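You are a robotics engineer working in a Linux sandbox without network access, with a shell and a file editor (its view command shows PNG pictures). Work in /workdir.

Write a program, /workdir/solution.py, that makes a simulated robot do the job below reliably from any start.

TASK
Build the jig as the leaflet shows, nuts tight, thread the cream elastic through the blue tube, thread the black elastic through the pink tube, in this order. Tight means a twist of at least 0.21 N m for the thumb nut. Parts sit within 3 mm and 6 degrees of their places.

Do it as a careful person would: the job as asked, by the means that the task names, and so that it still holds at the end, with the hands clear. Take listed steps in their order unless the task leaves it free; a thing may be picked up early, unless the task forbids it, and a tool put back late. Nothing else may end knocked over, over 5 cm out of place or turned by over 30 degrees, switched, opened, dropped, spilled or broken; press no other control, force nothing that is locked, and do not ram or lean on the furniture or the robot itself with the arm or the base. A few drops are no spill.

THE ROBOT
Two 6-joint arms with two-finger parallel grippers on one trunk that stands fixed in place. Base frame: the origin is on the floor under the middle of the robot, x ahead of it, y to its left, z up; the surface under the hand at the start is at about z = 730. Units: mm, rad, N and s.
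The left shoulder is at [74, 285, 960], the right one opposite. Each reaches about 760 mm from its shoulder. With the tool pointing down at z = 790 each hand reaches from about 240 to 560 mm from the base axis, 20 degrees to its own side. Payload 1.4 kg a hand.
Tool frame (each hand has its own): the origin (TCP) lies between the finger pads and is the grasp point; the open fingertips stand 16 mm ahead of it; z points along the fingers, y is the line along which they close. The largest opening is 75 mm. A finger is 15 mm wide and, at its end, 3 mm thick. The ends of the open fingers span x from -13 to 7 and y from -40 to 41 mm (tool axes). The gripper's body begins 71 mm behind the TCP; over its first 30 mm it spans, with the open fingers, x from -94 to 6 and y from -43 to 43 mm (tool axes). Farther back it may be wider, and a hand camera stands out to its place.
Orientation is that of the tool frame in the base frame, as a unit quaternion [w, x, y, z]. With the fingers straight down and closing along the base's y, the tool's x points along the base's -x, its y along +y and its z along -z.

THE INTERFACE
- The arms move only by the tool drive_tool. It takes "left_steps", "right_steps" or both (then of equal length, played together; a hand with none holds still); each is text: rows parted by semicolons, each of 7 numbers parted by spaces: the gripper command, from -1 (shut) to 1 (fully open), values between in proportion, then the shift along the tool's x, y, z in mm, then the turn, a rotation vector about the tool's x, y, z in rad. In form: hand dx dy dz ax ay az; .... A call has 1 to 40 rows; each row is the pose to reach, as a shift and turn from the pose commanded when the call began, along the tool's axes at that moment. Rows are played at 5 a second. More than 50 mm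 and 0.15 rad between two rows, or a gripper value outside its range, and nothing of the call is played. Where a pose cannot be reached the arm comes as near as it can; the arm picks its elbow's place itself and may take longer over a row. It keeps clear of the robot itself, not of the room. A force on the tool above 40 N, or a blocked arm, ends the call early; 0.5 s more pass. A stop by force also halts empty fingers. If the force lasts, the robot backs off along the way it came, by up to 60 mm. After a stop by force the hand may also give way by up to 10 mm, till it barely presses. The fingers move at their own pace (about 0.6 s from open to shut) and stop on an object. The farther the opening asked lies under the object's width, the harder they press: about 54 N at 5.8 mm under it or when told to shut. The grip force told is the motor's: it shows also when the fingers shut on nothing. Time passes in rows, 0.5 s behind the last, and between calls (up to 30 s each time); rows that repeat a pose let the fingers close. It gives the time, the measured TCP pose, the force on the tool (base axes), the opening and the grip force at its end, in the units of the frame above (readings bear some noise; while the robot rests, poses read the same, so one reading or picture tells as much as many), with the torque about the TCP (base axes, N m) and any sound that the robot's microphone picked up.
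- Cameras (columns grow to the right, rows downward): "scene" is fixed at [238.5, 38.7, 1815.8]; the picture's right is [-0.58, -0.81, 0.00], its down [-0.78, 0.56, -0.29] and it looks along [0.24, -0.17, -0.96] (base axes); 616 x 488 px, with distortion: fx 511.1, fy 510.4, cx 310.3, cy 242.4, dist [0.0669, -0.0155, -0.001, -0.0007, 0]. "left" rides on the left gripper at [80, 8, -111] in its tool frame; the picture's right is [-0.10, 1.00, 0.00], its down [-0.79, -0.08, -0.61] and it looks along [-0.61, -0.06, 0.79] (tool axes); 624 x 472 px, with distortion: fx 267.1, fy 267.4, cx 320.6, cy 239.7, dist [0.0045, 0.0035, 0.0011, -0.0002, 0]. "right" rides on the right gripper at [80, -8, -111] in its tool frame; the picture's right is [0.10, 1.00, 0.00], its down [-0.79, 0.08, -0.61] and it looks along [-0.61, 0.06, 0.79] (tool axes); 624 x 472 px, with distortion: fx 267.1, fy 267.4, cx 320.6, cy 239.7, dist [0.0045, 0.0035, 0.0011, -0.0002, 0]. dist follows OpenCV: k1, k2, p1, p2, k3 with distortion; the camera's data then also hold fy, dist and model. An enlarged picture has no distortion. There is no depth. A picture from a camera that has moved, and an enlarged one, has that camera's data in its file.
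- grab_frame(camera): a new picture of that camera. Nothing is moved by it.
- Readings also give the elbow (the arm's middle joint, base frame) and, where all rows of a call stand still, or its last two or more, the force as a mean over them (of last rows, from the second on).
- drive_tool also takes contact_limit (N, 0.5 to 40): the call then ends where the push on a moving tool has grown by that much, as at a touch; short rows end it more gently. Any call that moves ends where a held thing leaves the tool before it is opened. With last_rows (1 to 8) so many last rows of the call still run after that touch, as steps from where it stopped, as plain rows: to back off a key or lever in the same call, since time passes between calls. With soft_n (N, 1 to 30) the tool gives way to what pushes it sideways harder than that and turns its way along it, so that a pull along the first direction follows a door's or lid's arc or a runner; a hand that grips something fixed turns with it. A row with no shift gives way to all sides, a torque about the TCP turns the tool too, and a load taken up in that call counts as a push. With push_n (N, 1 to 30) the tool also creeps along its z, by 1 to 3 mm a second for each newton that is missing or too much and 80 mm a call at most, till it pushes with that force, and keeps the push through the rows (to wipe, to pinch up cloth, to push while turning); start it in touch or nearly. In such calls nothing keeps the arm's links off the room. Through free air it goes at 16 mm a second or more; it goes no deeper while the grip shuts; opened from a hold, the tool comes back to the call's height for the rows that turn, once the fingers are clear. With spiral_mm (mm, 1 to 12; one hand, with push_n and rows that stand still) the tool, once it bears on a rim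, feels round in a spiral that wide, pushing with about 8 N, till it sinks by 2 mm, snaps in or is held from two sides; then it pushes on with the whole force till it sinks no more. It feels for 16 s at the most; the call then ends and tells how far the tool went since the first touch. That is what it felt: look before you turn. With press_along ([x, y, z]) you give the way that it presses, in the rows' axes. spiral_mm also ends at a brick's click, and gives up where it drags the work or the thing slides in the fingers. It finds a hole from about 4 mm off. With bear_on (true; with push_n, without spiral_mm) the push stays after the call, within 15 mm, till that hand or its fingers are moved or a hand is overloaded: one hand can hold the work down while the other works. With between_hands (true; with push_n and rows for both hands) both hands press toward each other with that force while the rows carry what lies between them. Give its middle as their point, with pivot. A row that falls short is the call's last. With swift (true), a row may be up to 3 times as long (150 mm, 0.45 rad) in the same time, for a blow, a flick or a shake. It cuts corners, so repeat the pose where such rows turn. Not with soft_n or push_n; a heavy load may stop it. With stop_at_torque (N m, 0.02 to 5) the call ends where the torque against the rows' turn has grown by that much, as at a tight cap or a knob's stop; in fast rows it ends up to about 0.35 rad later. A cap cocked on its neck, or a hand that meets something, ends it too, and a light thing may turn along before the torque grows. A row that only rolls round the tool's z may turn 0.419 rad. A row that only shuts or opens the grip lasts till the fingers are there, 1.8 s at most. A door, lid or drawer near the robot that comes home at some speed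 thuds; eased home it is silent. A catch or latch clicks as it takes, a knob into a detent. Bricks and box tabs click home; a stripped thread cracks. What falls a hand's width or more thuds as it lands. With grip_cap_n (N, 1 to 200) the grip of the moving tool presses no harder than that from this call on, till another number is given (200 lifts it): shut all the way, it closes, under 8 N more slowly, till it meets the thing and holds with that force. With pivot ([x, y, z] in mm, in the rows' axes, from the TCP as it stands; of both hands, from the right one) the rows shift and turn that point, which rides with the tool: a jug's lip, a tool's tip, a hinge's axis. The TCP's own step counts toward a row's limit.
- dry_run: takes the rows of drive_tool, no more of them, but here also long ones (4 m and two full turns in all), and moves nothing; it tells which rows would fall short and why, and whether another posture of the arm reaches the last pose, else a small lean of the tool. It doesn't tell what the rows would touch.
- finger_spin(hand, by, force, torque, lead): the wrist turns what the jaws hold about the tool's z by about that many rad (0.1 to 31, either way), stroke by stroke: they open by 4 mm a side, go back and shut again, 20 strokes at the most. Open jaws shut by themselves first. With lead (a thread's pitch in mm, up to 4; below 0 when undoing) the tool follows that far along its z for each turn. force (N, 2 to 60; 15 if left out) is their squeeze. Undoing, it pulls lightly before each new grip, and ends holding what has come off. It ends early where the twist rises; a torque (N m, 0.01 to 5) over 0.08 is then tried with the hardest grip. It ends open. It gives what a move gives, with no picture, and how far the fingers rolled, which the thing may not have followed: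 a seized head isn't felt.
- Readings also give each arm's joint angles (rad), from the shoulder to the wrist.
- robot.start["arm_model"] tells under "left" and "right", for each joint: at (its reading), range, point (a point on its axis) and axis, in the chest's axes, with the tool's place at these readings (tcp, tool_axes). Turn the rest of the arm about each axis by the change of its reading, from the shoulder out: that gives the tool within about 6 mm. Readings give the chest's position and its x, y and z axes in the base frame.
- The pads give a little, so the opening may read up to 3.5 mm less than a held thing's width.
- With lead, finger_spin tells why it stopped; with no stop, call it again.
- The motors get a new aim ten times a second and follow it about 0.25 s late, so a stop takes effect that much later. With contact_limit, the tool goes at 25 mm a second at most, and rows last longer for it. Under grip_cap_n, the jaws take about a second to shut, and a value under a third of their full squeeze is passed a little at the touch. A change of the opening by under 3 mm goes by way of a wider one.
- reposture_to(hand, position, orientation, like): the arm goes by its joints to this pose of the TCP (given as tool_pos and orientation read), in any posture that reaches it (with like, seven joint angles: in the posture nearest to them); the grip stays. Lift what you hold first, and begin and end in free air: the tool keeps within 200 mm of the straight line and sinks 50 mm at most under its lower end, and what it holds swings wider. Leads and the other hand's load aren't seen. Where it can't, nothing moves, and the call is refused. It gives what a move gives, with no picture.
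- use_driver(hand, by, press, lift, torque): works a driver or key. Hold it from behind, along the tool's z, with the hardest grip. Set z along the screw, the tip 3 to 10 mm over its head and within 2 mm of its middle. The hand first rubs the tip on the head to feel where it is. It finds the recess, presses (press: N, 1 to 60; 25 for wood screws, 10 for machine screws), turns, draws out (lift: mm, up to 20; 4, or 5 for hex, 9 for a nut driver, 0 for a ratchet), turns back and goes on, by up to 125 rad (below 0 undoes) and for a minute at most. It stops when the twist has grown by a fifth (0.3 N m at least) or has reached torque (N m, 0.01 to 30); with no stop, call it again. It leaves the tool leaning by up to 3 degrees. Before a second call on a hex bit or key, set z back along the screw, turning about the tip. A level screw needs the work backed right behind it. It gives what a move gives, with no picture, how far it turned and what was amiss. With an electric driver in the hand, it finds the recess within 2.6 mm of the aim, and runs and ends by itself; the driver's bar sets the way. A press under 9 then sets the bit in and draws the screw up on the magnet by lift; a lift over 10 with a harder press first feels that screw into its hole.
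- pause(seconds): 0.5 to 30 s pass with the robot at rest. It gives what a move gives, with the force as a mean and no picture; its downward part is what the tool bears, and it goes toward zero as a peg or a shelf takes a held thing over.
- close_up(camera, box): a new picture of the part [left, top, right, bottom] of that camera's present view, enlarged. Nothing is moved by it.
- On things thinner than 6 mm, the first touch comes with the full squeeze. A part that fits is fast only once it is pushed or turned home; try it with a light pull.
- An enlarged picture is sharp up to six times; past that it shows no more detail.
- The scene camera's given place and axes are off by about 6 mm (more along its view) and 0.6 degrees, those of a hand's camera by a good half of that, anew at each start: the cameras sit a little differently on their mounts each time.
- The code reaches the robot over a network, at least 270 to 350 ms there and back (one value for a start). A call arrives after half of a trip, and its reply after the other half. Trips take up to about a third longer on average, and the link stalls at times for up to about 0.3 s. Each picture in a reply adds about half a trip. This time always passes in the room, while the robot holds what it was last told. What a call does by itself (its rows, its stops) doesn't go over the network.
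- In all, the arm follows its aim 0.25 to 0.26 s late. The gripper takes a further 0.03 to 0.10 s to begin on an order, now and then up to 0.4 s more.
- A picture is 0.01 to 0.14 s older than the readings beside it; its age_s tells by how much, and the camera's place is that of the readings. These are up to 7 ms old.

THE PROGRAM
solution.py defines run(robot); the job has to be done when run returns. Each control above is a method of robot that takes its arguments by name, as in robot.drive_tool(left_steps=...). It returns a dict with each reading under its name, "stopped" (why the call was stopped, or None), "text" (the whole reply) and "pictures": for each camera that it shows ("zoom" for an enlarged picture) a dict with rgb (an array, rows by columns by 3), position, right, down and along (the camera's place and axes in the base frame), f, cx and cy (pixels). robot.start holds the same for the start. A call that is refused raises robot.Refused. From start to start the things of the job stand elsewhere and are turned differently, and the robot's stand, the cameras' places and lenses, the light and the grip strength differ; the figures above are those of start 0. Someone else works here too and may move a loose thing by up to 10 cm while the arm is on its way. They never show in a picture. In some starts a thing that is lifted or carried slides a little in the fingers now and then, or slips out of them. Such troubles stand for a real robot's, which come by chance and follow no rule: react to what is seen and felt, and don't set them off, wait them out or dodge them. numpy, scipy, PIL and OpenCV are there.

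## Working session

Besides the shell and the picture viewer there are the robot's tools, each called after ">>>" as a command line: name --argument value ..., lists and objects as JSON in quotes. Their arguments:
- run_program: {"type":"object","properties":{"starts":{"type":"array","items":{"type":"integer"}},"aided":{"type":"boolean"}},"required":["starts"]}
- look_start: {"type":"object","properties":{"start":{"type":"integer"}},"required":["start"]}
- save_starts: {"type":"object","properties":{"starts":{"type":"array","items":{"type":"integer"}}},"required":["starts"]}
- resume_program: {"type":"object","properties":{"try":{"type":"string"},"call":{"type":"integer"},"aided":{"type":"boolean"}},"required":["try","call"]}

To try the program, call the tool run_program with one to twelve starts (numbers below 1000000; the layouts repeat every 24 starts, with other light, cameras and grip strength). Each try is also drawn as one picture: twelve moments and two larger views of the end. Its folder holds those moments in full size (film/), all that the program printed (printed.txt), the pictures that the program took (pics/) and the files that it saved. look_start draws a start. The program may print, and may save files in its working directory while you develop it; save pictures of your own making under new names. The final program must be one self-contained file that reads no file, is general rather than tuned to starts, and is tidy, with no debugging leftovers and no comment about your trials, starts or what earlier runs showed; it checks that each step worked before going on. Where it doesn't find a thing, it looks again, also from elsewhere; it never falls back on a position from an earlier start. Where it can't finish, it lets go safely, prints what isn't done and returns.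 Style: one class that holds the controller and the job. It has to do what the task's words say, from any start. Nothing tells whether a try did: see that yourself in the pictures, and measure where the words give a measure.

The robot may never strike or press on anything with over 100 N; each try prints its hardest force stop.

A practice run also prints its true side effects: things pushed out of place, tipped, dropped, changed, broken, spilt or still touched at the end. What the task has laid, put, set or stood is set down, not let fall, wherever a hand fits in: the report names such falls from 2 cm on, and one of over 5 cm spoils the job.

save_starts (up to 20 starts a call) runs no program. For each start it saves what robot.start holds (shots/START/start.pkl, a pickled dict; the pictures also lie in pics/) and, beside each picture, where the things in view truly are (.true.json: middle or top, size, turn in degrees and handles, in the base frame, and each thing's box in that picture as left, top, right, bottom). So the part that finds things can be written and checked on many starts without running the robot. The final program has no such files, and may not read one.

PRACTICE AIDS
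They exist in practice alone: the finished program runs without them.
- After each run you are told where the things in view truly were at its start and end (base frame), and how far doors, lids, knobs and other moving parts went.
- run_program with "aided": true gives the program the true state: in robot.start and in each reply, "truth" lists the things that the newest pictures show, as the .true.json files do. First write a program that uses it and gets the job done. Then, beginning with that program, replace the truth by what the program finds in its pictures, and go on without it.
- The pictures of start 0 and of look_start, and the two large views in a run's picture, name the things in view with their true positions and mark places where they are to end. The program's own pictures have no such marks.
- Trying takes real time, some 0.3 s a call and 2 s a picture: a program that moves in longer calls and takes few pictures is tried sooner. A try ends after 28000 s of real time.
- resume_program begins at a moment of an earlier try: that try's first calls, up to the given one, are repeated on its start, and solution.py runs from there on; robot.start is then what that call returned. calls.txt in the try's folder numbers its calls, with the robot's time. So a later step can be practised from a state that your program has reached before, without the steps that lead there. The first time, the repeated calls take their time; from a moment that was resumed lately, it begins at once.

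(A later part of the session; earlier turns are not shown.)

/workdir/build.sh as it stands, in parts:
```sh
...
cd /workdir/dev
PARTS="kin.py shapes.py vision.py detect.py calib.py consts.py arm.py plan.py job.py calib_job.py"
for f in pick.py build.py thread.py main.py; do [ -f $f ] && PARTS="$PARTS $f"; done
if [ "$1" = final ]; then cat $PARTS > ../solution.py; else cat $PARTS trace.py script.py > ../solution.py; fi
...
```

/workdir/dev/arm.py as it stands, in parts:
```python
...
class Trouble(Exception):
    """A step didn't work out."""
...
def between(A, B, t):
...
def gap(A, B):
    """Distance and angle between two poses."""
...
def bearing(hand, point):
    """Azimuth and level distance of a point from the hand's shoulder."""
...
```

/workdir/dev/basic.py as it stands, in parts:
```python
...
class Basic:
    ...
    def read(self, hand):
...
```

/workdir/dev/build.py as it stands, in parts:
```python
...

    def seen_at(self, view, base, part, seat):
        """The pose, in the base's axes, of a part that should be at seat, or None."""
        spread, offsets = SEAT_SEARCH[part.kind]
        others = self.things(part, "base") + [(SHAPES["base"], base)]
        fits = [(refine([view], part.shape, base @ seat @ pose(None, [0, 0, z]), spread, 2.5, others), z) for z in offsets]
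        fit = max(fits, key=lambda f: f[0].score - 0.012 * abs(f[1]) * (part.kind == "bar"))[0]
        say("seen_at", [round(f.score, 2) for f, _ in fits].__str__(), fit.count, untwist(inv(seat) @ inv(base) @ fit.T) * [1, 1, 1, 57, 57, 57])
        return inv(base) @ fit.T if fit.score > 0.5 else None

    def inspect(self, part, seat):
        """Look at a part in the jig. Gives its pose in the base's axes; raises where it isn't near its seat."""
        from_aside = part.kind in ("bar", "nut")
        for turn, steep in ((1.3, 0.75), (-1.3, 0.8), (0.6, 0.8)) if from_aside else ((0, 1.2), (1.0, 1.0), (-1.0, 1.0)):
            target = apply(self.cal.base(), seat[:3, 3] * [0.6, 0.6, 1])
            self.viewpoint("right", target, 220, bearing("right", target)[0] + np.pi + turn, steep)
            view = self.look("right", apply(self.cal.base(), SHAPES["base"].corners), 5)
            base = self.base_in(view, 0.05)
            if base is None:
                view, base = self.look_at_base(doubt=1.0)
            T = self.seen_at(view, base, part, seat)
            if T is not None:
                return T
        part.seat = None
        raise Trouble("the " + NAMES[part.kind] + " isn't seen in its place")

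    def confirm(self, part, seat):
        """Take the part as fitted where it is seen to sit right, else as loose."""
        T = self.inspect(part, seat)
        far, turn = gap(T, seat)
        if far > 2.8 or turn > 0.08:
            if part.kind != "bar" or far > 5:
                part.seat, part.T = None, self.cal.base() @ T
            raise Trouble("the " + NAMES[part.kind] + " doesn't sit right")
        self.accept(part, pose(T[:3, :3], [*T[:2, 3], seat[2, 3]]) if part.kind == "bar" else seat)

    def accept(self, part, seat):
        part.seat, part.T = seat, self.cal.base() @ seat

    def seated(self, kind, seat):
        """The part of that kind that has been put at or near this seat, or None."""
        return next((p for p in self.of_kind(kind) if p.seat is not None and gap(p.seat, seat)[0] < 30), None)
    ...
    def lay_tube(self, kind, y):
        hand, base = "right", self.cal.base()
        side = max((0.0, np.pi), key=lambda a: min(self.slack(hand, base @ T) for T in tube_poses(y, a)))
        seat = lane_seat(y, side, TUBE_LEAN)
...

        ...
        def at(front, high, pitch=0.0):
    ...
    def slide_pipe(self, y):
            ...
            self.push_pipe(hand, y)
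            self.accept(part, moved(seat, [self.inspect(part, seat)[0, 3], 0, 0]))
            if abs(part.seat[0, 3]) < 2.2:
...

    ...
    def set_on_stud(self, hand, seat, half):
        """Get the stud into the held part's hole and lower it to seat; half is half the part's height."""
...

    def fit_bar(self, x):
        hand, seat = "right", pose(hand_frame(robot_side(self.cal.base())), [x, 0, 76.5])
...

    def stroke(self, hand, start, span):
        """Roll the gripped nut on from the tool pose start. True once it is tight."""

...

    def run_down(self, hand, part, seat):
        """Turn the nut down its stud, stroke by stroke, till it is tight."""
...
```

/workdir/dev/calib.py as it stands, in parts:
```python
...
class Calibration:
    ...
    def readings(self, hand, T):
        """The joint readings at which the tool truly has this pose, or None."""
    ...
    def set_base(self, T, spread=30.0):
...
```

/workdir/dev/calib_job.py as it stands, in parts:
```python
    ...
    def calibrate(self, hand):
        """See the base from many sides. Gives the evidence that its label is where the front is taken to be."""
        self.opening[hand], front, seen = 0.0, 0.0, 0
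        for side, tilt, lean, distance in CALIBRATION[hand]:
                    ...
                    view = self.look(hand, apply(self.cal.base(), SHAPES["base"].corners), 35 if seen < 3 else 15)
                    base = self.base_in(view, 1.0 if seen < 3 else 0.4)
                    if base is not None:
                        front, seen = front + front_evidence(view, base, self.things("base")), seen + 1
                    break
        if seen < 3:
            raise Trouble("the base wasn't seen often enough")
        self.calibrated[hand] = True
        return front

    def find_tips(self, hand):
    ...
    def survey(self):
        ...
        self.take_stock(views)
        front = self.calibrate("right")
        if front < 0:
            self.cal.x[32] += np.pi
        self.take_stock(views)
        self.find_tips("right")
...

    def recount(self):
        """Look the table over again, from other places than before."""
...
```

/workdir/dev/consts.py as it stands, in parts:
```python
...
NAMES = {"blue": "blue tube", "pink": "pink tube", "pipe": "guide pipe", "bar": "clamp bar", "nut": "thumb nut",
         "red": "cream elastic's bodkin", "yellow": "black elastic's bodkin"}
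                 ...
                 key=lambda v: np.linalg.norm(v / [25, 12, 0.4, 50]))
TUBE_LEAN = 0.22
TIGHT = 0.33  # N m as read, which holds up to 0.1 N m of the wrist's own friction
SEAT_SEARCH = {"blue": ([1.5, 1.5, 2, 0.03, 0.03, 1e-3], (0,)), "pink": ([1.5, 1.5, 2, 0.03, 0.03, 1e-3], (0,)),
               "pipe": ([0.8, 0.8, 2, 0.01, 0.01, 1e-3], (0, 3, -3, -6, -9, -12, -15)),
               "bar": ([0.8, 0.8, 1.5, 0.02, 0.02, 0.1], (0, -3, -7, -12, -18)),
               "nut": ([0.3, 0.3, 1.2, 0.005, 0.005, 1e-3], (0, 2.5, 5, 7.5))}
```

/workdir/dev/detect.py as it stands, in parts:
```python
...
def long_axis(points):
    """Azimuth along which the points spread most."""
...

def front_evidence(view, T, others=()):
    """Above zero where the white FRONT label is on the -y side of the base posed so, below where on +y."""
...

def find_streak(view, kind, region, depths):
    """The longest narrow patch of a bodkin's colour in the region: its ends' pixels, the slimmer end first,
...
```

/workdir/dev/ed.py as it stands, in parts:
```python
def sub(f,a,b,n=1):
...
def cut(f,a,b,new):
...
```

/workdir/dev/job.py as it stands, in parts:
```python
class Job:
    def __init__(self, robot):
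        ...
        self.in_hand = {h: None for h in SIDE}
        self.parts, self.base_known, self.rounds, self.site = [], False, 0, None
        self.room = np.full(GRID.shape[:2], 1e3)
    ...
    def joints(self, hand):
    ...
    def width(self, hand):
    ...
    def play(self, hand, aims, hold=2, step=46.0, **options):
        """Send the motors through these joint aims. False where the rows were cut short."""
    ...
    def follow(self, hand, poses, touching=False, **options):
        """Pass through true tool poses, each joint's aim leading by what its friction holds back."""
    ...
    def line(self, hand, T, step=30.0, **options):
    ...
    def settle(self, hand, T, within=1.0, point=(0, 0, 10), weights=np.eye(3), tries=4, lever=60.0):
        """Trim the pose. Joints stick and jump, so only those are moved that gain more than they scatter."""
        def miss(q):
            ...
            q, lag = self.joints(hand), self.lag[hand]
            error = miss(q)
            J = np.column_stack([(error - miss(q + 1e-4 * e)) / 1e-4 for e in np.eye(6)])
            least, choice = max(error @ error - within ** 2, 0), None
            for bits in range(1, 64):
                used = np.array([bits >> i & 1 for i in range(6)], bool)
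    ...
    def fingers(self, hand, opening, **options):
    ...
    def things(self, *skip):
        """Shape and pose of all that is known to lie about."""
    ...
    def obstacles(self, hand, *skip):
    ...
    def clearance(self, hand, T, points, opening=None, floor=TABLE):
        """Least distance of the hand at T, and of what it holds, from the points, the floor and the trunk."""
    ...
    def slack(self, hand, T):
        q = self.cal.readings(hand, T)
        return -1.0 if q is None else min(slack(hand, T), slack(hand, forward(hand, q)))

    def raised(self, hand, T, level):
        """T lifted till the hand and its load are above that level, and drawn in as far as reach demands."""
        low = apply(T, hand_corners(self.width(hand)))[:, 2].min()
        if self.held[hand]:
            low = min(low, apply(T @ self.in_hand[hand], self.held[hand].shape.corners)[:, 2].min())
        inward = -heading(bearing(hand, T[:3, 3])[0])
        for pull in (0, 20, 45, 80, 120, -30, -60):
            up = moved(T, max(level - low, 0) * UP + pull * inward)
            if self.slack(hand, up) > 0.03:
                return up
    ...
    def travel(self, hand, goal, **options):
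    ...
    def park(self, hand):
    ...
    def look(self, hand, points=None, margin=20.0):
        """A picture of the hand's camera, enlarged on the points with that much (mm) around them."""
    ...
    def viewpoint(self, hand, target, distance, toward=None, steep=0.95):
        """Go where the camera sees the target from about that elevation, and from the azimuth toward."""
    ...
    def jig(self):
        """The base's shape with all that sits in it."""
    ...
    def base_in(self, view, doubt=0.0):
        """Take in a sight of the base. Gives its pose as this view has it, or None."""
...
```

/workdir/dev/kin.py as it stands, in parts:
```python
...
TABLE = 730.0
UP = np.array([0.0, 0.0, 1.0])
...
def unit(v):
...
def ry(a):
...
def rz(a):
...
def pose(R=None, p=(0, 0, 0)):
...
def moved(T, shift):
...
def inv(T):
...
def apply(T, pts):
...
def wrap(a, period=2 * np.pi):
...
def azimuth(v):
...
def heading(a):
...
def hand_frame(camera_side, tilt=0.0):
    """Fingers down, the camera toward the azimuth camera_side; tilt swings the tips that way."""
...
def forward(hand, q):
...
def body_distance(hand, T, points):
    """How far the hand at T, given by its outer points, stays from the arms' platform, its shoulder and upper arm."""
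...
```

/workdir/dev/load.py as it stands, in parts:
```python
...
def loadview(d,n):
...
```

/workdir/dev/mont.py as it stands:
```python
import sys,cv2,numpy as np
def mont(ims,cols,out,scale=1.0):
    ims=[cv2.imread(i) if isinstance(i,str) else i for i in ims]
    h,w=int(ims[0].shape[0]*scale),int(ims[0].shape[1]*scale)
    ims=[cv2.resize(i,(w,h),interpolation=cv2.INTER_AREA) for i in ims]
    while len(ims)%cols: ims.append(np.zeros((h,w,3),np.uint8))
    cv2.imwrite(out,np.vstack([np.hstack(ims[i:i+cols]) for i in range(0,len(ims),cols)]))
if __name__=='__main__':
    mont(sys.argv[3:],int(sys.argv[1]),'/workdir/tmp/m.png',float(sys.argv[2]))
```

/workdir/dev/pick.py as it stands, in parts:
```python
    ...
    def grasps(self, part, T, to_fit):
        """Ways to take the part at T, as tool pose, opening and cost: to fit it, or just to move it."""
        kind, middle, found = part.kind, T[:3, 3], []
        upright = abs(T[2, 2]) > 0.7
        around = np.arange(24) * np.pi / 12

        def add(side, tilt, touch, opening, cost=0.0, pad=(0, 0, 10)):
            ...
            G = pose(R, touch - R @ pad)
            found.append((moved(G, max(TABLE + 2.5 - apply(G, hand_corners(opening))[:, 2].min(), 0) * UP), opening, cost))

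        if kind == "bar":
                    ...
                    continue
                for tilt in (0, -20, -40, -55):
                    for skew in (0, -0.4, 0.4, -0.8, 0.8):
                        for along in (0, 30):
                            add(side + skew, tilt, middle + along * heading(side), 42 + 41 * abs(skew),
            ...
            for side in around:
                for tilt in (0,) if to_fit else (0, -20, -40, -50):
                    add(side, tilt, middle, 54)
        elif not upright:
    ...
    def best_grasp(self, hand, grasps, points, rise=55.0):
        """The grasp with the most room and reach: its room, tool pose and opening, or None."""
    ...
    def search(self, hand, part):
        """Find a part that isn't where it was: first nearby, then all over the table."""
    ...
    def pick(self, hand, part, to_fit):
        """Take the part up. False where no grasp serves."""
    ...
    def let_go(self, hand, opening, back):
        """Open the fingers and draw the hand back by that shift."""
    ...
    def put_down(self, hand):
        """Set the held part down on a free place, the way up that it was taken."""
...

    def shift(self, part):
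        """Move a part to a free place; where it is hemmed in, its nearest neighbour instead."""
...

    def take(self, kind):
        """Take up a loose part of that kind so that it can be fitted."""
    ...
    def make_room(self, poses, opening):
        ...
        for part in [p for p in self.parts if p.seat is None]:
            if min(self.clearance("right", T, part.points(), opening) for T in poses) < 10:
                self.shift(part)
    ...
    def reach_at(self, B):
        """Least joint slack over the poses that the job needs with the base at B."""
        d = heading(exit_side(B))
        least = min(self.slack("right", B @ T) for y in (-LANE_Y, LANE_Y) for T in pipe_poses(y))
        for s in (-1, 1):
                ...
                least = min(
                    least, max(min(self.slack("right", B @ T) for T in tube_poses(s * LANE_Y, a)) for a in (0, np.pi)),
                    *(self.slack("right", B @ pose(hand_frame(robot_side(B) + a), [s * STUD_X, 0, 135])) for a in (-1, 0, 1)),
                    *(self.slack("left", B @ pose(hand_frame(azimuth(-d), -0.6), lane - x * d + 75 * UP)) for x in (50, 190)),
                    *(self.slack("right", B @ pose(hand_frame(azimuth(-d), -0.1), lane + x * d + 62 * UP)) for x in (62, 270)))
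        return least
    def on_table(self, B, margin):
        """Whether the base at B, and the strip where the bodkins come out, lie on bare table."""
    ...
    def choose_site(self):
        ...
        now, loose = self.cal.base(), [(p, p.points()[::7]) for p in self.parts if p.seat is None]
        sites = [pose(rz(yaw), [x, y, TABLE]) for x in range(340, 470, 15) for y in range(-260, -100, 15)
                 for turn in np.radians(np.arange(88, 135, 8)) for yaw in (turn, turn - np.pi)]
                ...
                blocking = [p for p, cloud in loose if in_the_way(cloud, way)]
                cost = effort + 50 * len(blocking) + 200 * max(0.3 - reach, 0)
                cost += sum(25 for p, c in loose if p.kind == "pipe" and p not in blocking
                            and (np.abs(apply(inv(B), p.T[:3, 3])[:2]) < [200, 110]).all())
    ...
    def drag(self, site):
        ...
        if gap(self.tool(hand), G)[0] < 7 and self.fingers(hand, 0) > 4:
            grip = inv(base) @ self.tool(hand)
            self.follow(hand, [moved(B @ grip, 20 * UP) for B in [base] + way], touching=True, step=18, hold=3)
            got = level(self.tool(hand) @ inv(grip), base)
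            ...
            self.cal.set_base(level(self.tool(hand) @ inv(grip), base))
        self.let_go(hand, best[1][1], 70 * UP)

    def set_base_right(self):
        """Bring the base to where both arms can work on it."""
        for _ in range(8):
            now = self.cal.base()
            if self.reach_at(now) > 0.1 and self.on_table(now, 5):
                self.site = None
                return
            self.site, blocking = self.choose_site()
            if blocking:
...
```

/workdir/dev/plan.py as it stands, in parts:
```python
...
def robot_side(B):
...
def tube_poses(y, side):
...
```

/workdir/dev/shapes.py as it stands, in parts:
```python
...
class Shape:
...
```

```bash
cd /workdir; ls shots/0 shots/0/pics; python3 - <<'E'
import json,glob,numpy as np,collections
R=collections.defaultdict(list)
for s in range(12):
    for f in glob.glob('/workdir/shots/%d/**/*scene*.true.json'%s,recursive=True):
        t=json.load(open(f)); t=t if isinstance(t,list) else t.get('things',t)
        for x in t:
            k=[k for k in ('centre','middle','top','center') if k in x]
            if not k: continue
            c=np.array(x[k[0]]);  left=any(k in x['name'] for k in('bodkin','elastic'))
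            R[x['name']].append(int(np.hypot(c[0]-60,c[1]-(300 if left else -300))))
for k,v in R.items(): print(k,sorted(v))
E
grep -h -A12 "search right" runs/030_start{1,6,9,10}/log.txt | grep "sight right\|pick right" | cut -c1-100
```

```text
shots/0:
pics
start.pkl

shots/0/pics:
000_left.json
000_left.png
000_left.true.json
000_right.json
000_right.png
000_right.true.json
000_scene.json
000_scene.png
000_scene.true.json
jig base [375, 460, 468, 471, 479, 490, 496, 497, 513, 525, 536, 580]
bunched blue tube [242, 289, 349, 365, 418, 427, 457, 482, 509, 532, 548, 603]
guide pipe [192, 214, 288, 289, 308, 316, 335, 376, 387, 413, 421, 422, 450, 457, 458, 474, 519, 550, 557, 561, 578, 627, 634, 641]
clamp bar [213, 252, 302, 311, 351, 353, 355, 382, 383, 387, 402, 404, 415, 478, 517, 528, 566, 582, 588, 594, 595, 596, 604, 649]
bunched pink tube [316, 317, 318, 322, 374, 381, 414, 453, 495, 578, 640, 661]
thumb nut [269, 292, 315, 321, 339, 349, 352, 365, 368, 381, 409, 427, 457, 474, 481, 481, 487, 500, 548, 591, 624, 644, 648, 650]
cream elastic [287, 327, 344, 353, 357, 364, 373, 374, 379, 399, 427, 517]
blue tube [242, 289, 349, 365, 418, 427, 457, 482, 509, 532, 548, 603]
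black elastic [399, 402, 432, 462, 472, 479, 480, 504, 546, 546, 551, 602]
pink tube [316, 317, 318, 322, 374, 381, 414, 453, 495, 578, 640, 661]
bodkin [309, 338, 361, 367, 379, 395, 397, 397, 408, 415, 433, 435, 436, 471, 475, 517, 522, 526, 532, 541, 547, 555, 564]
kettle lid [509]
kettle base [443]
kettle [454]
 303.1 #138       sight right bar@667,-500
 306.7 #140       sight right bar@666,-500 True
 389.3 #172      pick right nut@650,-266 False
 393.0 #173       sight right nut@650,-266
 396.9 #175       sight right nut@651,-266 True
 442.1 #196       sight right bar@696,-560
 445.6 #198       sight right bar@694,-559 True
 166.6 #69      sight right pink@593,-230
 170.4 #71      sight right pink@594,-228 True
```

```bash
cd /workdir/dev; python3 - <<'E'
from ed import *
# ---- settle cap, raised
sub('job.py','''            error = miss(q)
            J =''','''            error = miss(q)
            if np.linalg.norm(error[:3]) > 14:
                break
            J =''')
sub('job.py','''        return -1.0 if q is None else min(slack(hand, T), slack(hand, forward(hand, q)))
''','''        return -1.0 if q is None else min(slack(hand, T), slack(hand, forward(hand, q)))

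    def leeway(self, hand, T):
        """The joints' slack, with 10 mm to the robot's own body counting like 0.1 rad."""
        return min(self.slack(hand, T), body_distance(hand, T, apply(T, hand_corners(50))) / 100)
''')
sub('job.py','''        for pull in (0, 20, 45, 80, 120, -30, -60):
            up = moved(T, max(level - low, 0) * UP + pull * inward)
            if self.slack(hand, up) > 0.03:''','''        for pull in (0, 20, 45, 80, 120, -30, -60, -100):
            up = moved(T, max(level - low, 0) * UP + pull * inward)
            if self.leeway(hand, up) > 0.03:''')
sub('job.py','self.parts, self.base_known, self.rounds, self.site = [], False, 0, None','self.parts, self.base_known, self.front_known, self.rounds, self.site = [], False, False, 0, None')
# ---- front label
cut('detect.py','def front_evidence','def find_streak','''def front_evidence(view, T, others=(), squarely=0.3):
    """Up to 1 where the white FRONT label is on the -y side of the base posed so, down to -1 where on +y.
    A face counts where it is seen that squarely."""
    for s in (-1, 1):
        face = np.array([(x, s * 80.2, z) for x in np.linspace(-58, 58, 59) for z in (13, 15, 17)])
        points, eye = apply(T, face), view.cam[:3, 3]
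        uv = view.project(points)
        seen = view.open_at(uv)
        for other, place in others:
            seen &= ~other.hides(apply(inv(place), points), apply(inv(place), eye), -2)
        middle, ends = seen & (np.abs(face[:, 0]) < 29), [seen & (side * face[:, 0] > 38) for side in (-1, 1)]
        ends = [end for end in ends if end.sum() > 15]
        if s * unit(eye - points.mean(0)) @ T[:3, 1] > squarely and middle.sum() > 40 and ends:
            warmth = view.at(view.log[..., 0] - view.log[..., 2], uv)
            paler = min(np.median(warmth[end]) for end in ends) - np.median(warmth[middle])
            return -s * np.clip((paler - 0.2) / 0.12, -1, 1)
    return 0.0


''')
sub('calib_job.py','''    def recount(self):''','''    def read_front(self):
        """Look squarely at an end of the base, to be sure which of them bears the FRONT label."""
        for end in robot_side(self.cal.base()) + np.array([0, np.pi]):
            toward = azimuth(self.cal.base()[:3, 0]) + end
            self.viewpoint("right", self.cal.base()[:3, 3] + 50 * heading(toward) + 25 * UP, 260, toward, 0.65)
            view = self.look("right", apply(self.cal.base(), SHAPES["base"].corners))
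            base = self.base_in(view, 0.4)
            front = 0 if base is None else front_evidence(view, base, self.things("base"), 0.5)
            if abs(front) > 0.7:
                self.cal.x[32] += np.pi * (front < 0)
                self.front_known = True
                return

    def recount(self):''')
sub('calib_job.py','''        front = self.calibrate("right")
        if front < 0:
            self.cal.x[32] += np.pi
''','''        self.calibrate("right")
''')
sub('calib_job.py','''        """See the base from many sides. Gives the evidence that its label is where the front is taken to be."""
        self.opening[hand], front, seen = 0.0, 0.0, 0''','''        """See the base from many sides."""
        self.opening[hand], seen = 0.0, 0''')
sub('calib_job.py','''                    base = self.base_in(view, 1.0 if seen < 3 else 0.4)
                    if base is not None:
                        front, seen = front + front_evidence(view, base, self.things("base")), seen + 1
''','''                    seen += self.base_in(view, 1.0 if seen < 3 else 0.4) is not None
''')
sub('calib_job.py','''        self.calibrated[hand] = True
        return front
''','''        self.calibrated[hand] = True
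''')
sub('calib_job.py','''        if seen < 3:
            raise Trouble("the base wasn't seen often enough")''','''        if seen < 3:
            if hand == "left":
                self.park(hand)
                self.look_at_base(doubt=1.0)
            raise Trouble("the base wasn't seen often enough")''')
# ---- site, drag
sub('pick.py','''        least = min(self.slack("right", B @ T) for y in (-LANE_Y, LANE_Y) for T in pipe_poses(y))''','''        least = min(self.leeway("right", B @ T) for y in (-LANE_Y, LANE_Y) for T in pipe_poses(y))''')
sub('pick.py','''max(min(self.slack("right", B @ T) for T in tube_poses(s * LANE_Y, a)) for a in (0, np.pi)),''','''max(min(self.leeway("right", B @ T) for T in tube_poses(s * LANE_Y, a)) for a in (0, np.pi)),''')
sub('pick.py','''*(self.slack("left", B @ pose(hand_frame(azimuth(-d), -0.6)''','''*(self.leeway("left", B @ pose(hand_frame(azimuth(-d), -0.6)''')
sub('pick.py','''*(self.slack("right", B @ pose(hand_frame(azimuth(-d), -0.1)''','''*(self.leeway("right", B @ pose(hand_frame(azimuth(-d), -0.1)''')
sub('build.py','''key=lambda a: min(self.slack(hand, base @ T) for T in tube_poses(y, a)))''','''key=lambda a: min(self.leeway(hand, base @ T) for T in tube_poses(y, a)))''')
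sub('pick.py','''for x in range(340, 470, 15)''','''for x in range(355, 470, 15)''')
sub('pick.py','''                cost = effort + 50 * len(blocking) + 200 * max(0.3 - reach, 0)
''','''                cost = effort + 50 * len(blocking) + 200 * max(0.3 - reach, 0) + 15 * (not self.on_table(B, 35))
''')
cut('pick.py','''            grip = inv(base) @ self.tool(hand)
            self.follow(hand, [moved(B @ grip, 20 * UP)''','''        self.let_go(hand, best[1][1], 70 * UP)''','''            self.slide_base(hand, base, way)
''')
sub('pick.py','''    def set_base_right(self):''','''    def slide_base(self, hand, base, way):
        """Lead the gripped base along the way. The arm is soft, so it leans on till the base is there."""
        grip = inv(base) @ self.tool(hand)

        def got():
            tool = self.tool(hand)
            R = rz(azimuth(tool[:3, 1]) - azimuth(grip[:3, 1]))
            return pose(R, np.r_[(apply(tool, [0, 0, 10]) - R @ apply(grip, [0, 0, 10]))[:2], TABLE])

        self.follow(hand, [moved(B @ grip, 20 * UP) for B in [base] + way], touching=True, step=18, hold=3)
        for _ in range(6):
            far, turn = gap(got(), way[-1])
            goal = self.cal.readings(hand, way[-1] @ inv(got()) @ self.tool(hand))
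            say("slid", got(), far, turn, np.array(self.reply["right_contact_force"]))
            if goal is None or far < 6 and turn < 0.05 or self.width(hand) < 4:
                break
            if not self.play(hand, [self.aim[hand] + (goal - self.joints(hand)) * min(0.8, 14 / far)], step=6, hold=3):
                break
        self.line(hand, self.tool(hand), touching=True)
        self.cal.set_base(got())

    def set_base_right(self):''')
cut('pick.py','''        for _ in range(8):
            now = self.cal.base()
            if self.reach_at(now) > 0.1''','''            self.site, blocking''','''        for _ in range(12):
            if not self.front_known:
                self.read_front()
            now = self.cal.base()
            if self.reach_at(now) > 0.1 and self.on_table(now, 5):
                self.site = None
                if self.front_known:
                    return
                raise Trouble("the base's FRONT label wasn't made out")
''')
# ---- shift, rake, make_room
cut('pick.py','    def shift(self, part):','    def take(self, kind):','''    def rake(self, hand, part):
        """Draw a part that can't be gripped toward the arm with the shut fingers' tips. False where there is no way."""
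        cloud, points, ranked = part.points(), self.obstacles(hand, part), []
        along = heading(long_axis(cloud))
        half = np.ptp(cloud @ along) / 2
        inward = bearing(hand, part.T[:3, 3])[0] + np.pi
        for offset in (0, -0.45 * half, 0.45 * half, -0.85 * half, 0.85 * half) if half > 30 else (0,):
            spot = part.T[:3, 3] + offset * along
            for turn in (0, -0.5, 0.5, -1.0, 1.0):
                pull = heading(inward + turn)
                strip = cloud[np.abs((cloud - spot) @ np.cross(UP, pull)) < 5]
                behind, top = ((spot - strip) @ pull).max(), cloud[:, 2].max()
                spare = min(self.spare((cloud[::9, None] + np.outer([30, 70], pull)).reshape(-1, 3), part).min(), 20)
                for back, height, cost in ((behind + 13, TABLE + 4, 0), (behind + 5, TABLE + 4, 6), (0, top - 1, 25)):
                    for tilt in np.radians([0, -25, -45, -52, -57]):
                        R = hand_frame(inward, tilt)
                        G = pose(R, np.r_[(spot - back * pull)[:2], height] - R @ [7, 0, 16])
                        if min(self.slack(hand, G), self.slack(hand, moved(G, 35 * UP))) > 0.015:
                            ranked.append((cost + 4 * abs(turn) + abs(offset) / 10 - spare, G, pull, 6.0 * (back == 0)))
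        for _, G, pull, press in sorted(ranked, key=lambda r: r[0]):
            if min(self.clearance(hand, moved(G, s), points, 0, TABLE - 3) for s in (35 * UP, 0, 40 * pull, 80 * pull)) > 4:
                self.opening[hand] = 0.0
                self.travel(hand, moved(G, 35 * UP))
                self.follow(hand, [moved(G, z * UP) for z in (20, 8, -press)]
                            + [moved(G, s * pull - press * UP) for s in range(8, 81, 8)], touching=True)
                self.line(hand, moved(G, 74 * pull + 45 * UP), hold=0)
                part.T = moved(part.T, 60 * pull)
                return True
        return False

    def shift(self, part):
        """Move a part to a free place. Where it is hemmed in a neighbour goes first; from afar it is drawn nearer."""
        hand = "right"
        if self.pick(hand, part, False):
            return self.put_down(hand)
        others = [p for p in self.parts if p.seat is None and p is not part]
        alone = self.best_grasp(hand, self.grasps(part, part.T, False), self.obstacles(hand, part, *others))
        if alone is None or alone[0] < 4:
            if self.rake(hand, part):
                return self.search(hand, part)
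            alone = 0, pose(hand_frame(bearing(hand, part.T[:3, 3])[0] + np.pi, -0.9), part.T[:3, 3]), 40
        for other in sorted(others, key=lambda p: hand_distance(apply(inv(alone[1]), p.points()), alone[2]).min())[:2]:
            if self.pick(hand, other, False):
                return self.put_down(hand)
        raise Trouble("the " + NAMES[part.kind] + " can't be reached")

''')
sub('pick.py','''            if min(self.clearance("right", T, part.points(), opening) for T in poses) < 10:''','''            if min(hand_distance(apply(inv(T), part.points()), opening).min() for T in poses) < 10:''')
sub('pick.py','''            found.append((moved(G, max(TABLE + 2.5 - apply(G, hand_corners(opening))[:, 2].min(), 0) * UP), opening, cost))
''','''            lift = max(TABLE + 2.5 - apply(G, hand_corners(opening))[:, 2].min(), 0)
            if to_fit or (G[:3, :3] @ [0, 0, 16] + G[:3, 3])[2] + lift < part.points(T)[:, 2].max() - 4:
                found.append((moved(G, lift * UP), opening, cost + abs(tilt) / 15 * (not to_fit)))
''')
sub('pick.py','''            if to_fit or (G[:3, :3] @ [0, 0, 16] + G[:3, 3])[2] + lift < part.points(T)[:, 2].max() - 4:''','''            if to_fit or apply(G, [7, 0, 16])[2] + lift < top - 5:''')
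sub('pick.py','''        upright = abs(T[2, 2]) > 0.7
        around''','''        upright, top = abs(T[2, 2]) > 0.7, part.points(T)[:, 2].max()
        around''')
sub('pick.py','''(0, -20, -40, -50):
                    add(side, tilt, middle, 54)''','''(0, -20, -40, -50, -55):
                    add(side, tilt, middle, 54)''')
sub('pick.py','''                    for tilt in (0, -20, -40, -55):
                        add(side, tilt, middle + (26''','''                    for tilt in (0, -20, -40, -55, -63, -72):
                        add(side, tilt, middle + (26''')
sub('pick.py','''                        for along in (0, 30):''','''                        for along in (0, 30, 50):''')
# ---- inspect, nut
cut('build.py','    def seen_at(','    def accept(','''    def seen_at(self, view, base, part, seat):
        """The pose, in the base's axes, of a part that should be at seat, or None."""
        spread, offsets = SEAT_SEARCH[part.kind]
        others = self.things(part, "base") + [(SHAPES["base"], base)]
        fits = [(refine([view], part.shape, base @ seat @ pose(rz(turn), [0, 0, z]), spread, 2.5, others), z)
                for z, turn in [(z, 0) for z in offsets] + [(0, turn) for turn in BAR_TURNS if part.kind == "bar"]]
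        fit = max(fits, key=lambda f: f[0].score - 0.012 * abs(f[1]) * (part.kind == "bar"))[0]
        say("seen_at", [round(f.score, 2) for f, _ in fits].__str__(), fit.count, untwist(inv(seat) @ inv(base) @ fit.T) * [1, 1, 1, 57, 57, 57])
        return inv(base) @ fit.T if fit.score > 0.5 else None

    def inspect(self, part, seat):
        """Look at a part in the jig. Gives its pose in the base's axes, or None where it isn't near its seat."""
        from_aside = part.kind in ("bar", "nut")
        for turn, steep in ((1.3, 0.75), (-1.3, 0.8), (0.6, 0.8), (0, 1.0)) if from_aside else ((0, 1.2), (1.0, 1.0), (-1.0, 1.0)):
            target = apply(self.cal.base(), seat[:3, 3] * [0.6, 0.6, 1])
            self.viewpoint("right", target, 220, bearing("right", target)[0] + np.pi + turn, steep)
            view = self.look("right", apply(self.cal.base(), SHAPES["base"].corners), 5)
            base = self.base_in(view, 0.05)
            if base is None:
                view, base = self.look_at_base(doubt=1.0)
            T = self.seen_at(view, base, part, seat)
            if T is not None:
                return T
        return None

    def expect(self, part, seat):
        """Like inspect, but a part that isn't seen in the jig counts as loose again."""
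        T = self.inspect(part, seat)
        if T is None:
            part.seat = None
            raise Trouble("the " + NAMES[part.kind] + " isn't seen in its place")
        return T

    def confirm(self, part, seat):
        """Take the part as fitted where it is seen to sit right, else as loose; a bar on its stud stays there."""
        T = self.expect(part, seat)
        far, turn = gap(T, seat)
        if part.kind == "bar" and far < 5:
            self.accept(part, pose(T[:3, :3], [*T[:2, 3], seat[2, 3]]))
        elif far > 2.8 or turn > 0.08:
            part.seat, part.T = None, self.cal.base() @ T
        else:
            self.accept(part, seat)
        if far > 2.8 or turn > 0.08:
            raise Trouble("the " + NAMES[part.kind] + " doesn't sit right")

''')
sub('build.py','[self.inspect(part, seat)[0, 3], 0, 0]','[self.expect(part, seat)[0, 3], 0, 0]')
cut('build.py','    def fit_bar(self, x):','    def stroke(','''    def bar_seat(self, x):
        return pose(hand_frame(robot_side(self.cal.base())), [x, 0, 76.5])

    def square_bar(self, hand, part, seat):
        """Turn a bar that sits askew on its stud back in line, by shutting the fingers on it."""
        G, self.opening[hand] = self.cal.base() @ seat @ pose(None, [-22, 0, -13]), 36.0
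        self.travel(hand, moved(G, 40 * UP))
        self.follow(hand, [moved(G, z * UP) for z in (24, 10, 0)], hold=3)
        self.settle(hand, G)
        self.let_go(hand, self.fingers(hand, 0) + 8, 50 * UP)
        self.accept(part, seat)

    def fit_bar(self, x):
        hand, seat = "right", self.bar_seat(x)
        part = self.seated("bar", seat)
        if part is None:
            part = self.take("bar")
            self.set_on_stud(hand, seat, 6)
            self.let_go(hand, self.width(hand) + 8, 50 * UP)
            self.accept(part, seat)
        elif gap(part.seat, seat)[1] > 0.08:
            self.square_bar(hand, part, seat)
        self.confirm(part, seat)

''')
cut('build.py','    def run_down(',None,'''    def grip_nut(self, hand, part, end):
        """Shut the fingers on the nut with the wrist at one end (0 or -1) of its roll. Gives the roll's span."""
        for _ in range(4):
            grip = part.seat[:3, 3] + 14.8 * UP
            centre = apply(self.cal.base(), grip)
            G = pose(hand_frame(bearing(hand, centre)[0] + np.pi), centre)
            reach = [a for a in np.arange(-16, 17) * 0.11 if self.slack(hand, G @ pose(rz(a))) > 0.08]
            if len(reach) < 8:
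                raise Trouble("the thumb nut is out of reach")
            self.opening[hand] = 54.0
            if gap(self.tool(hand), G)[0] > 15:
                self.travel(hand, moved(G, 35 * UP))
            now = wrap(azimuth(G[:3, 0]) - azimuth(self.tool(hand)[:3, 0]))
            rolls = np.linspace(now, reach[end], int(abs(now - reach[end]) / 0.13) + 2)
            rises = [12] * len(rolls) + [6, 0]
            self.follow(hand, [moved(G, z * UP) @ pose(rz(a)) for a, z in zip([*rolls, rolls[-1], rolls[-1]], rises)])
            base = self.base_in(self.look(hand, apply(self.cal.base(), SHAPES["base"].corners), 0), 0.05)
            if base is not None:
                centre = apply(base, grip)
                centre[2] = max(centre[2], G[2, 3] - 1)
            if self.settle(hand, pose(G[:3, :3] @ rz(reach[end]), centre), 2.2, tries=2) < 6:
                if abs(self.fingers(hand, 0) - 29) < 5:
                    return reach[-1] - reach[0]
                self.fingers(hand, 54)
                break
            self.line(hand, moved(self.tool(hand), 35 * UP))
        raise Trouble("the thumb nut isn't between the fingers")

    def run_down(self, hand, part, seat):
        """Turn the nut down its stud, stroke by stroke, till it is tight."""
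        for _ in range(20):
            span = self.grip_nut(hand, part, 0)
            tight = self.stroke(hand, self.tool(hand), span)
            self.fingers(hand, 54)
            self.accept(part, seat if tight else between(part.seat, seat, 0.15))
            if tight:
                return self.line(hand, moved(self.tool(hand), 45 * UP), hold=0)
        raise Trouble("the thumb nut didn't get tight")

    def slacken(self, hand, part):
        span, start = self.grip_nut(hand, part, -1), self.tool(hand)
        self.follow(hand, [start @ pose(rz(-a)) for a in np.arange(0.1, span, 0.1)], touching=True)
        self.let_go(hand, 54, 45 * UP)

    def screw_nut(self, x):
        hand = "right"
        seat = pose(hand_frame(robot_side(self.cal.base())) @ ry(np.pi), [x, 0, 89.7])
        part = self.seated("nut", seat)
        self.fit_bar(x)
        if part is None:
            part = self.take("nut")
            self.set_on_stud(hand, moved(seat, 7 * UP), 8)
            self.fingers(hand, 54)
            self.held[hand] = None
            self.accept(part, moved(seat, 7 * UP))
        else:
            self.expect(part, seat)
        self.run_down(hand, part, seat)
        nut = self.inspect(part, seat)
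        if nut is not None and nut[2, 3] > seat[2, 3] + 2.2:
            raise Trouble("the thumb nut isn't down on its bar")
        bar = self.inspect(self.seated("bar", seat), self.bar_seat(x))
        if bar is not None and gap(bar, self.bar_seat(x))[1] > 0.09:
            self.slacken(hand, part)
            raise Trouble("the clamp bar has turned under its nut")
''')
sub('consts.py','TUBE_LEAN = 0.22','BAR_TURNS = (-0.12, 0.12, -0.25, 0.25, -0.4, 0.4)\nTUBE_LEAN = 0.22')
E
cat ed.py; cd ..; ./build.sh
```

```text
def sub(f,a,b,n=1):
    s=open('/workdir/dev/'+f).read(); assert s.count(a)>=1,(f,a); open('/workdir/dev/'+f,'w').write(s.replace(a,b) if n==0 else s.replace(a,b,n))
def cut(f,a,b,new):
    s=open('/workdir/dev/'+f).read(); i=s.index(a); j=len(s) if b is None else s.index(b,i); open('/workdir/dev/'+f,'w').write(s[:i]+new+s[j:])
```

```bash
cd /workdir/dev; python3 - <<'E'
from ed import *
cut('build.py','    def screw_nut(',None,'''    def bar_askew(self, x):
        seat = self.bar_seat(x)
        bar = self.inspect(self.seated("bar", seat), seat)
        return bar is not None and gap(bar, seat)[1] > 0.09

    def screw_nut(self, x):
        hand = "right"
        seat = pose(hand_frame(robot_side(self.cal.base())) @ ry(np.pi), [x, 0, 89.7])
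        part = self.seated("nut", seat)
        if part is None:
            self.fit_bar(x)
            part = self.take("nut")
            self.set_on_stud(hand, moved(seat, 7 * UP), 8)
            self.fingers(hand, 54)
            self.held[hand] = None
            self.accept(part, moved(seat, 7 * UP))
        else:
            self.expect(part, seat)
            if self.bar_askew(x):
                self.square_bar(hand, self.seated("bar", seat), self.bar_seat(x))
        self.run_down(hand, part, seat)
        nut = self.inspect(part, seat)
        if nut is not None and nut[2, 3] > seat[2, 3] + 2.2:
            raise Trouble("the thumb nut isn't down on its bar")
        if self.bar_askew(x):
            self.slacken(hand, part)
            raise Trouble("the clamp bar has turned under its nut")
''')
E
cd ..; for s in 2 4 11; do grep -n "CHECKPOINT thread" -B6 runs/030_start$s/log.txt | grep "look right" | cut -c1-70; done
```

```text
1010-1432.2 #499     look right v119 zoom 2.4 cpu 0.0
1142-1607.3 #554     look right v134 zoom 1.8 cpu 0.0
1183-1533.8 #546     look right v129 zoom 2.4 cpu 0.0
1337-1729.1 #609     look right v147 zoom 1.8 cpu 0.0
1048-1403.5 #502     look right v133 zoom 2.3 cpu 0.0
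1180-1573.4 #555     look right v148 zoom 2.4 cpu 0.0
```

```bash
cd /workdir; python3 dev/show.py r030_start2 119 134 r030_start4 129 147 r030_start11 133 148 -r 1 -s 0.8
```

```text
(no output)
```

View /workdir/tmp/m.png

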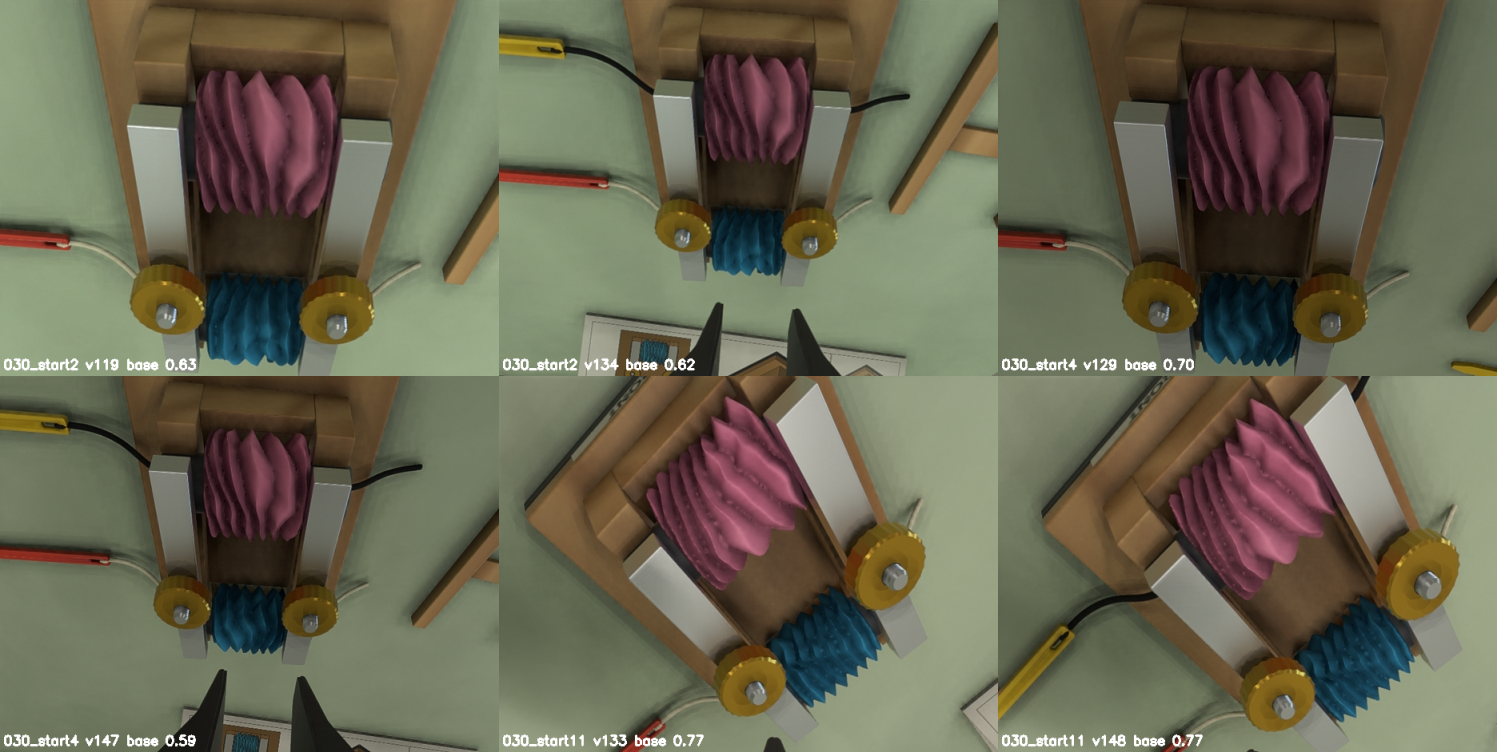

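```bash
cd /workdir/dev; cat >> detect.py <<'E'


def strand_at(view, x):
    """How clearly a thin strand crosses x, just outside a pipe's mouth; the view is posed in the pipe's axes."""
    clear = []
    for out in (0, 4, 8):
        uv = view.project([(x + np.sign(x) * out, y, -12 - out) for y in np.arange(-30, 30, 0.5)])
        profile, seen = view.at(view.log, uv), view.open_at(uv)
        ridge = ((profile[7:-7] - profile[:-14]) * (profile[7:-7] - profile[14:])).sum(1)
        clear.append(np.sqrt(np.max(ridge * seen[:-14] * seen[14:], initial=0)))
    return np.median(clear)
E
cd ..; cat > tmp/a6.py <<'E'
exec(open('/workdir/dev/load.py').read())
for d,ns in (('030_start2',(119,134)),('030_start4',(129,147)),('030_start11',(133,148))):
    for n in ns:
        v=loadview('runs/'+d,n); out=[strand_at(v,x) for x in (-60,60)]
        c=v.cam.copy(); o=[]
        for s in (-90,90):
            v.cam=moved(c,[0,s,0]); o+=[strand_at(v,x) for x in (-60,60)]
        print(d,n,np.array(out),np.array(o))
E
python3 tmp/a6.py
```

```text
030_start2 119 [0.52 0.62] [0.   0.01 0.03 0.03]
030_start2 134 [2.36 2.63] [0.57 0.58 0.   0.  ]
030_start4 129 [0.48 0.51] [0.   0.01 0.04 0.06]
030_start4 147 [2.53 2.67] [0.68 0.51 0.   0.  ]
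030_start11 133 [0.35 0.52] [0.01 0.   0.02 0.05]
030_start11 148 [0.05 2.15] [0.43 0.59 0.   0.  ]
```

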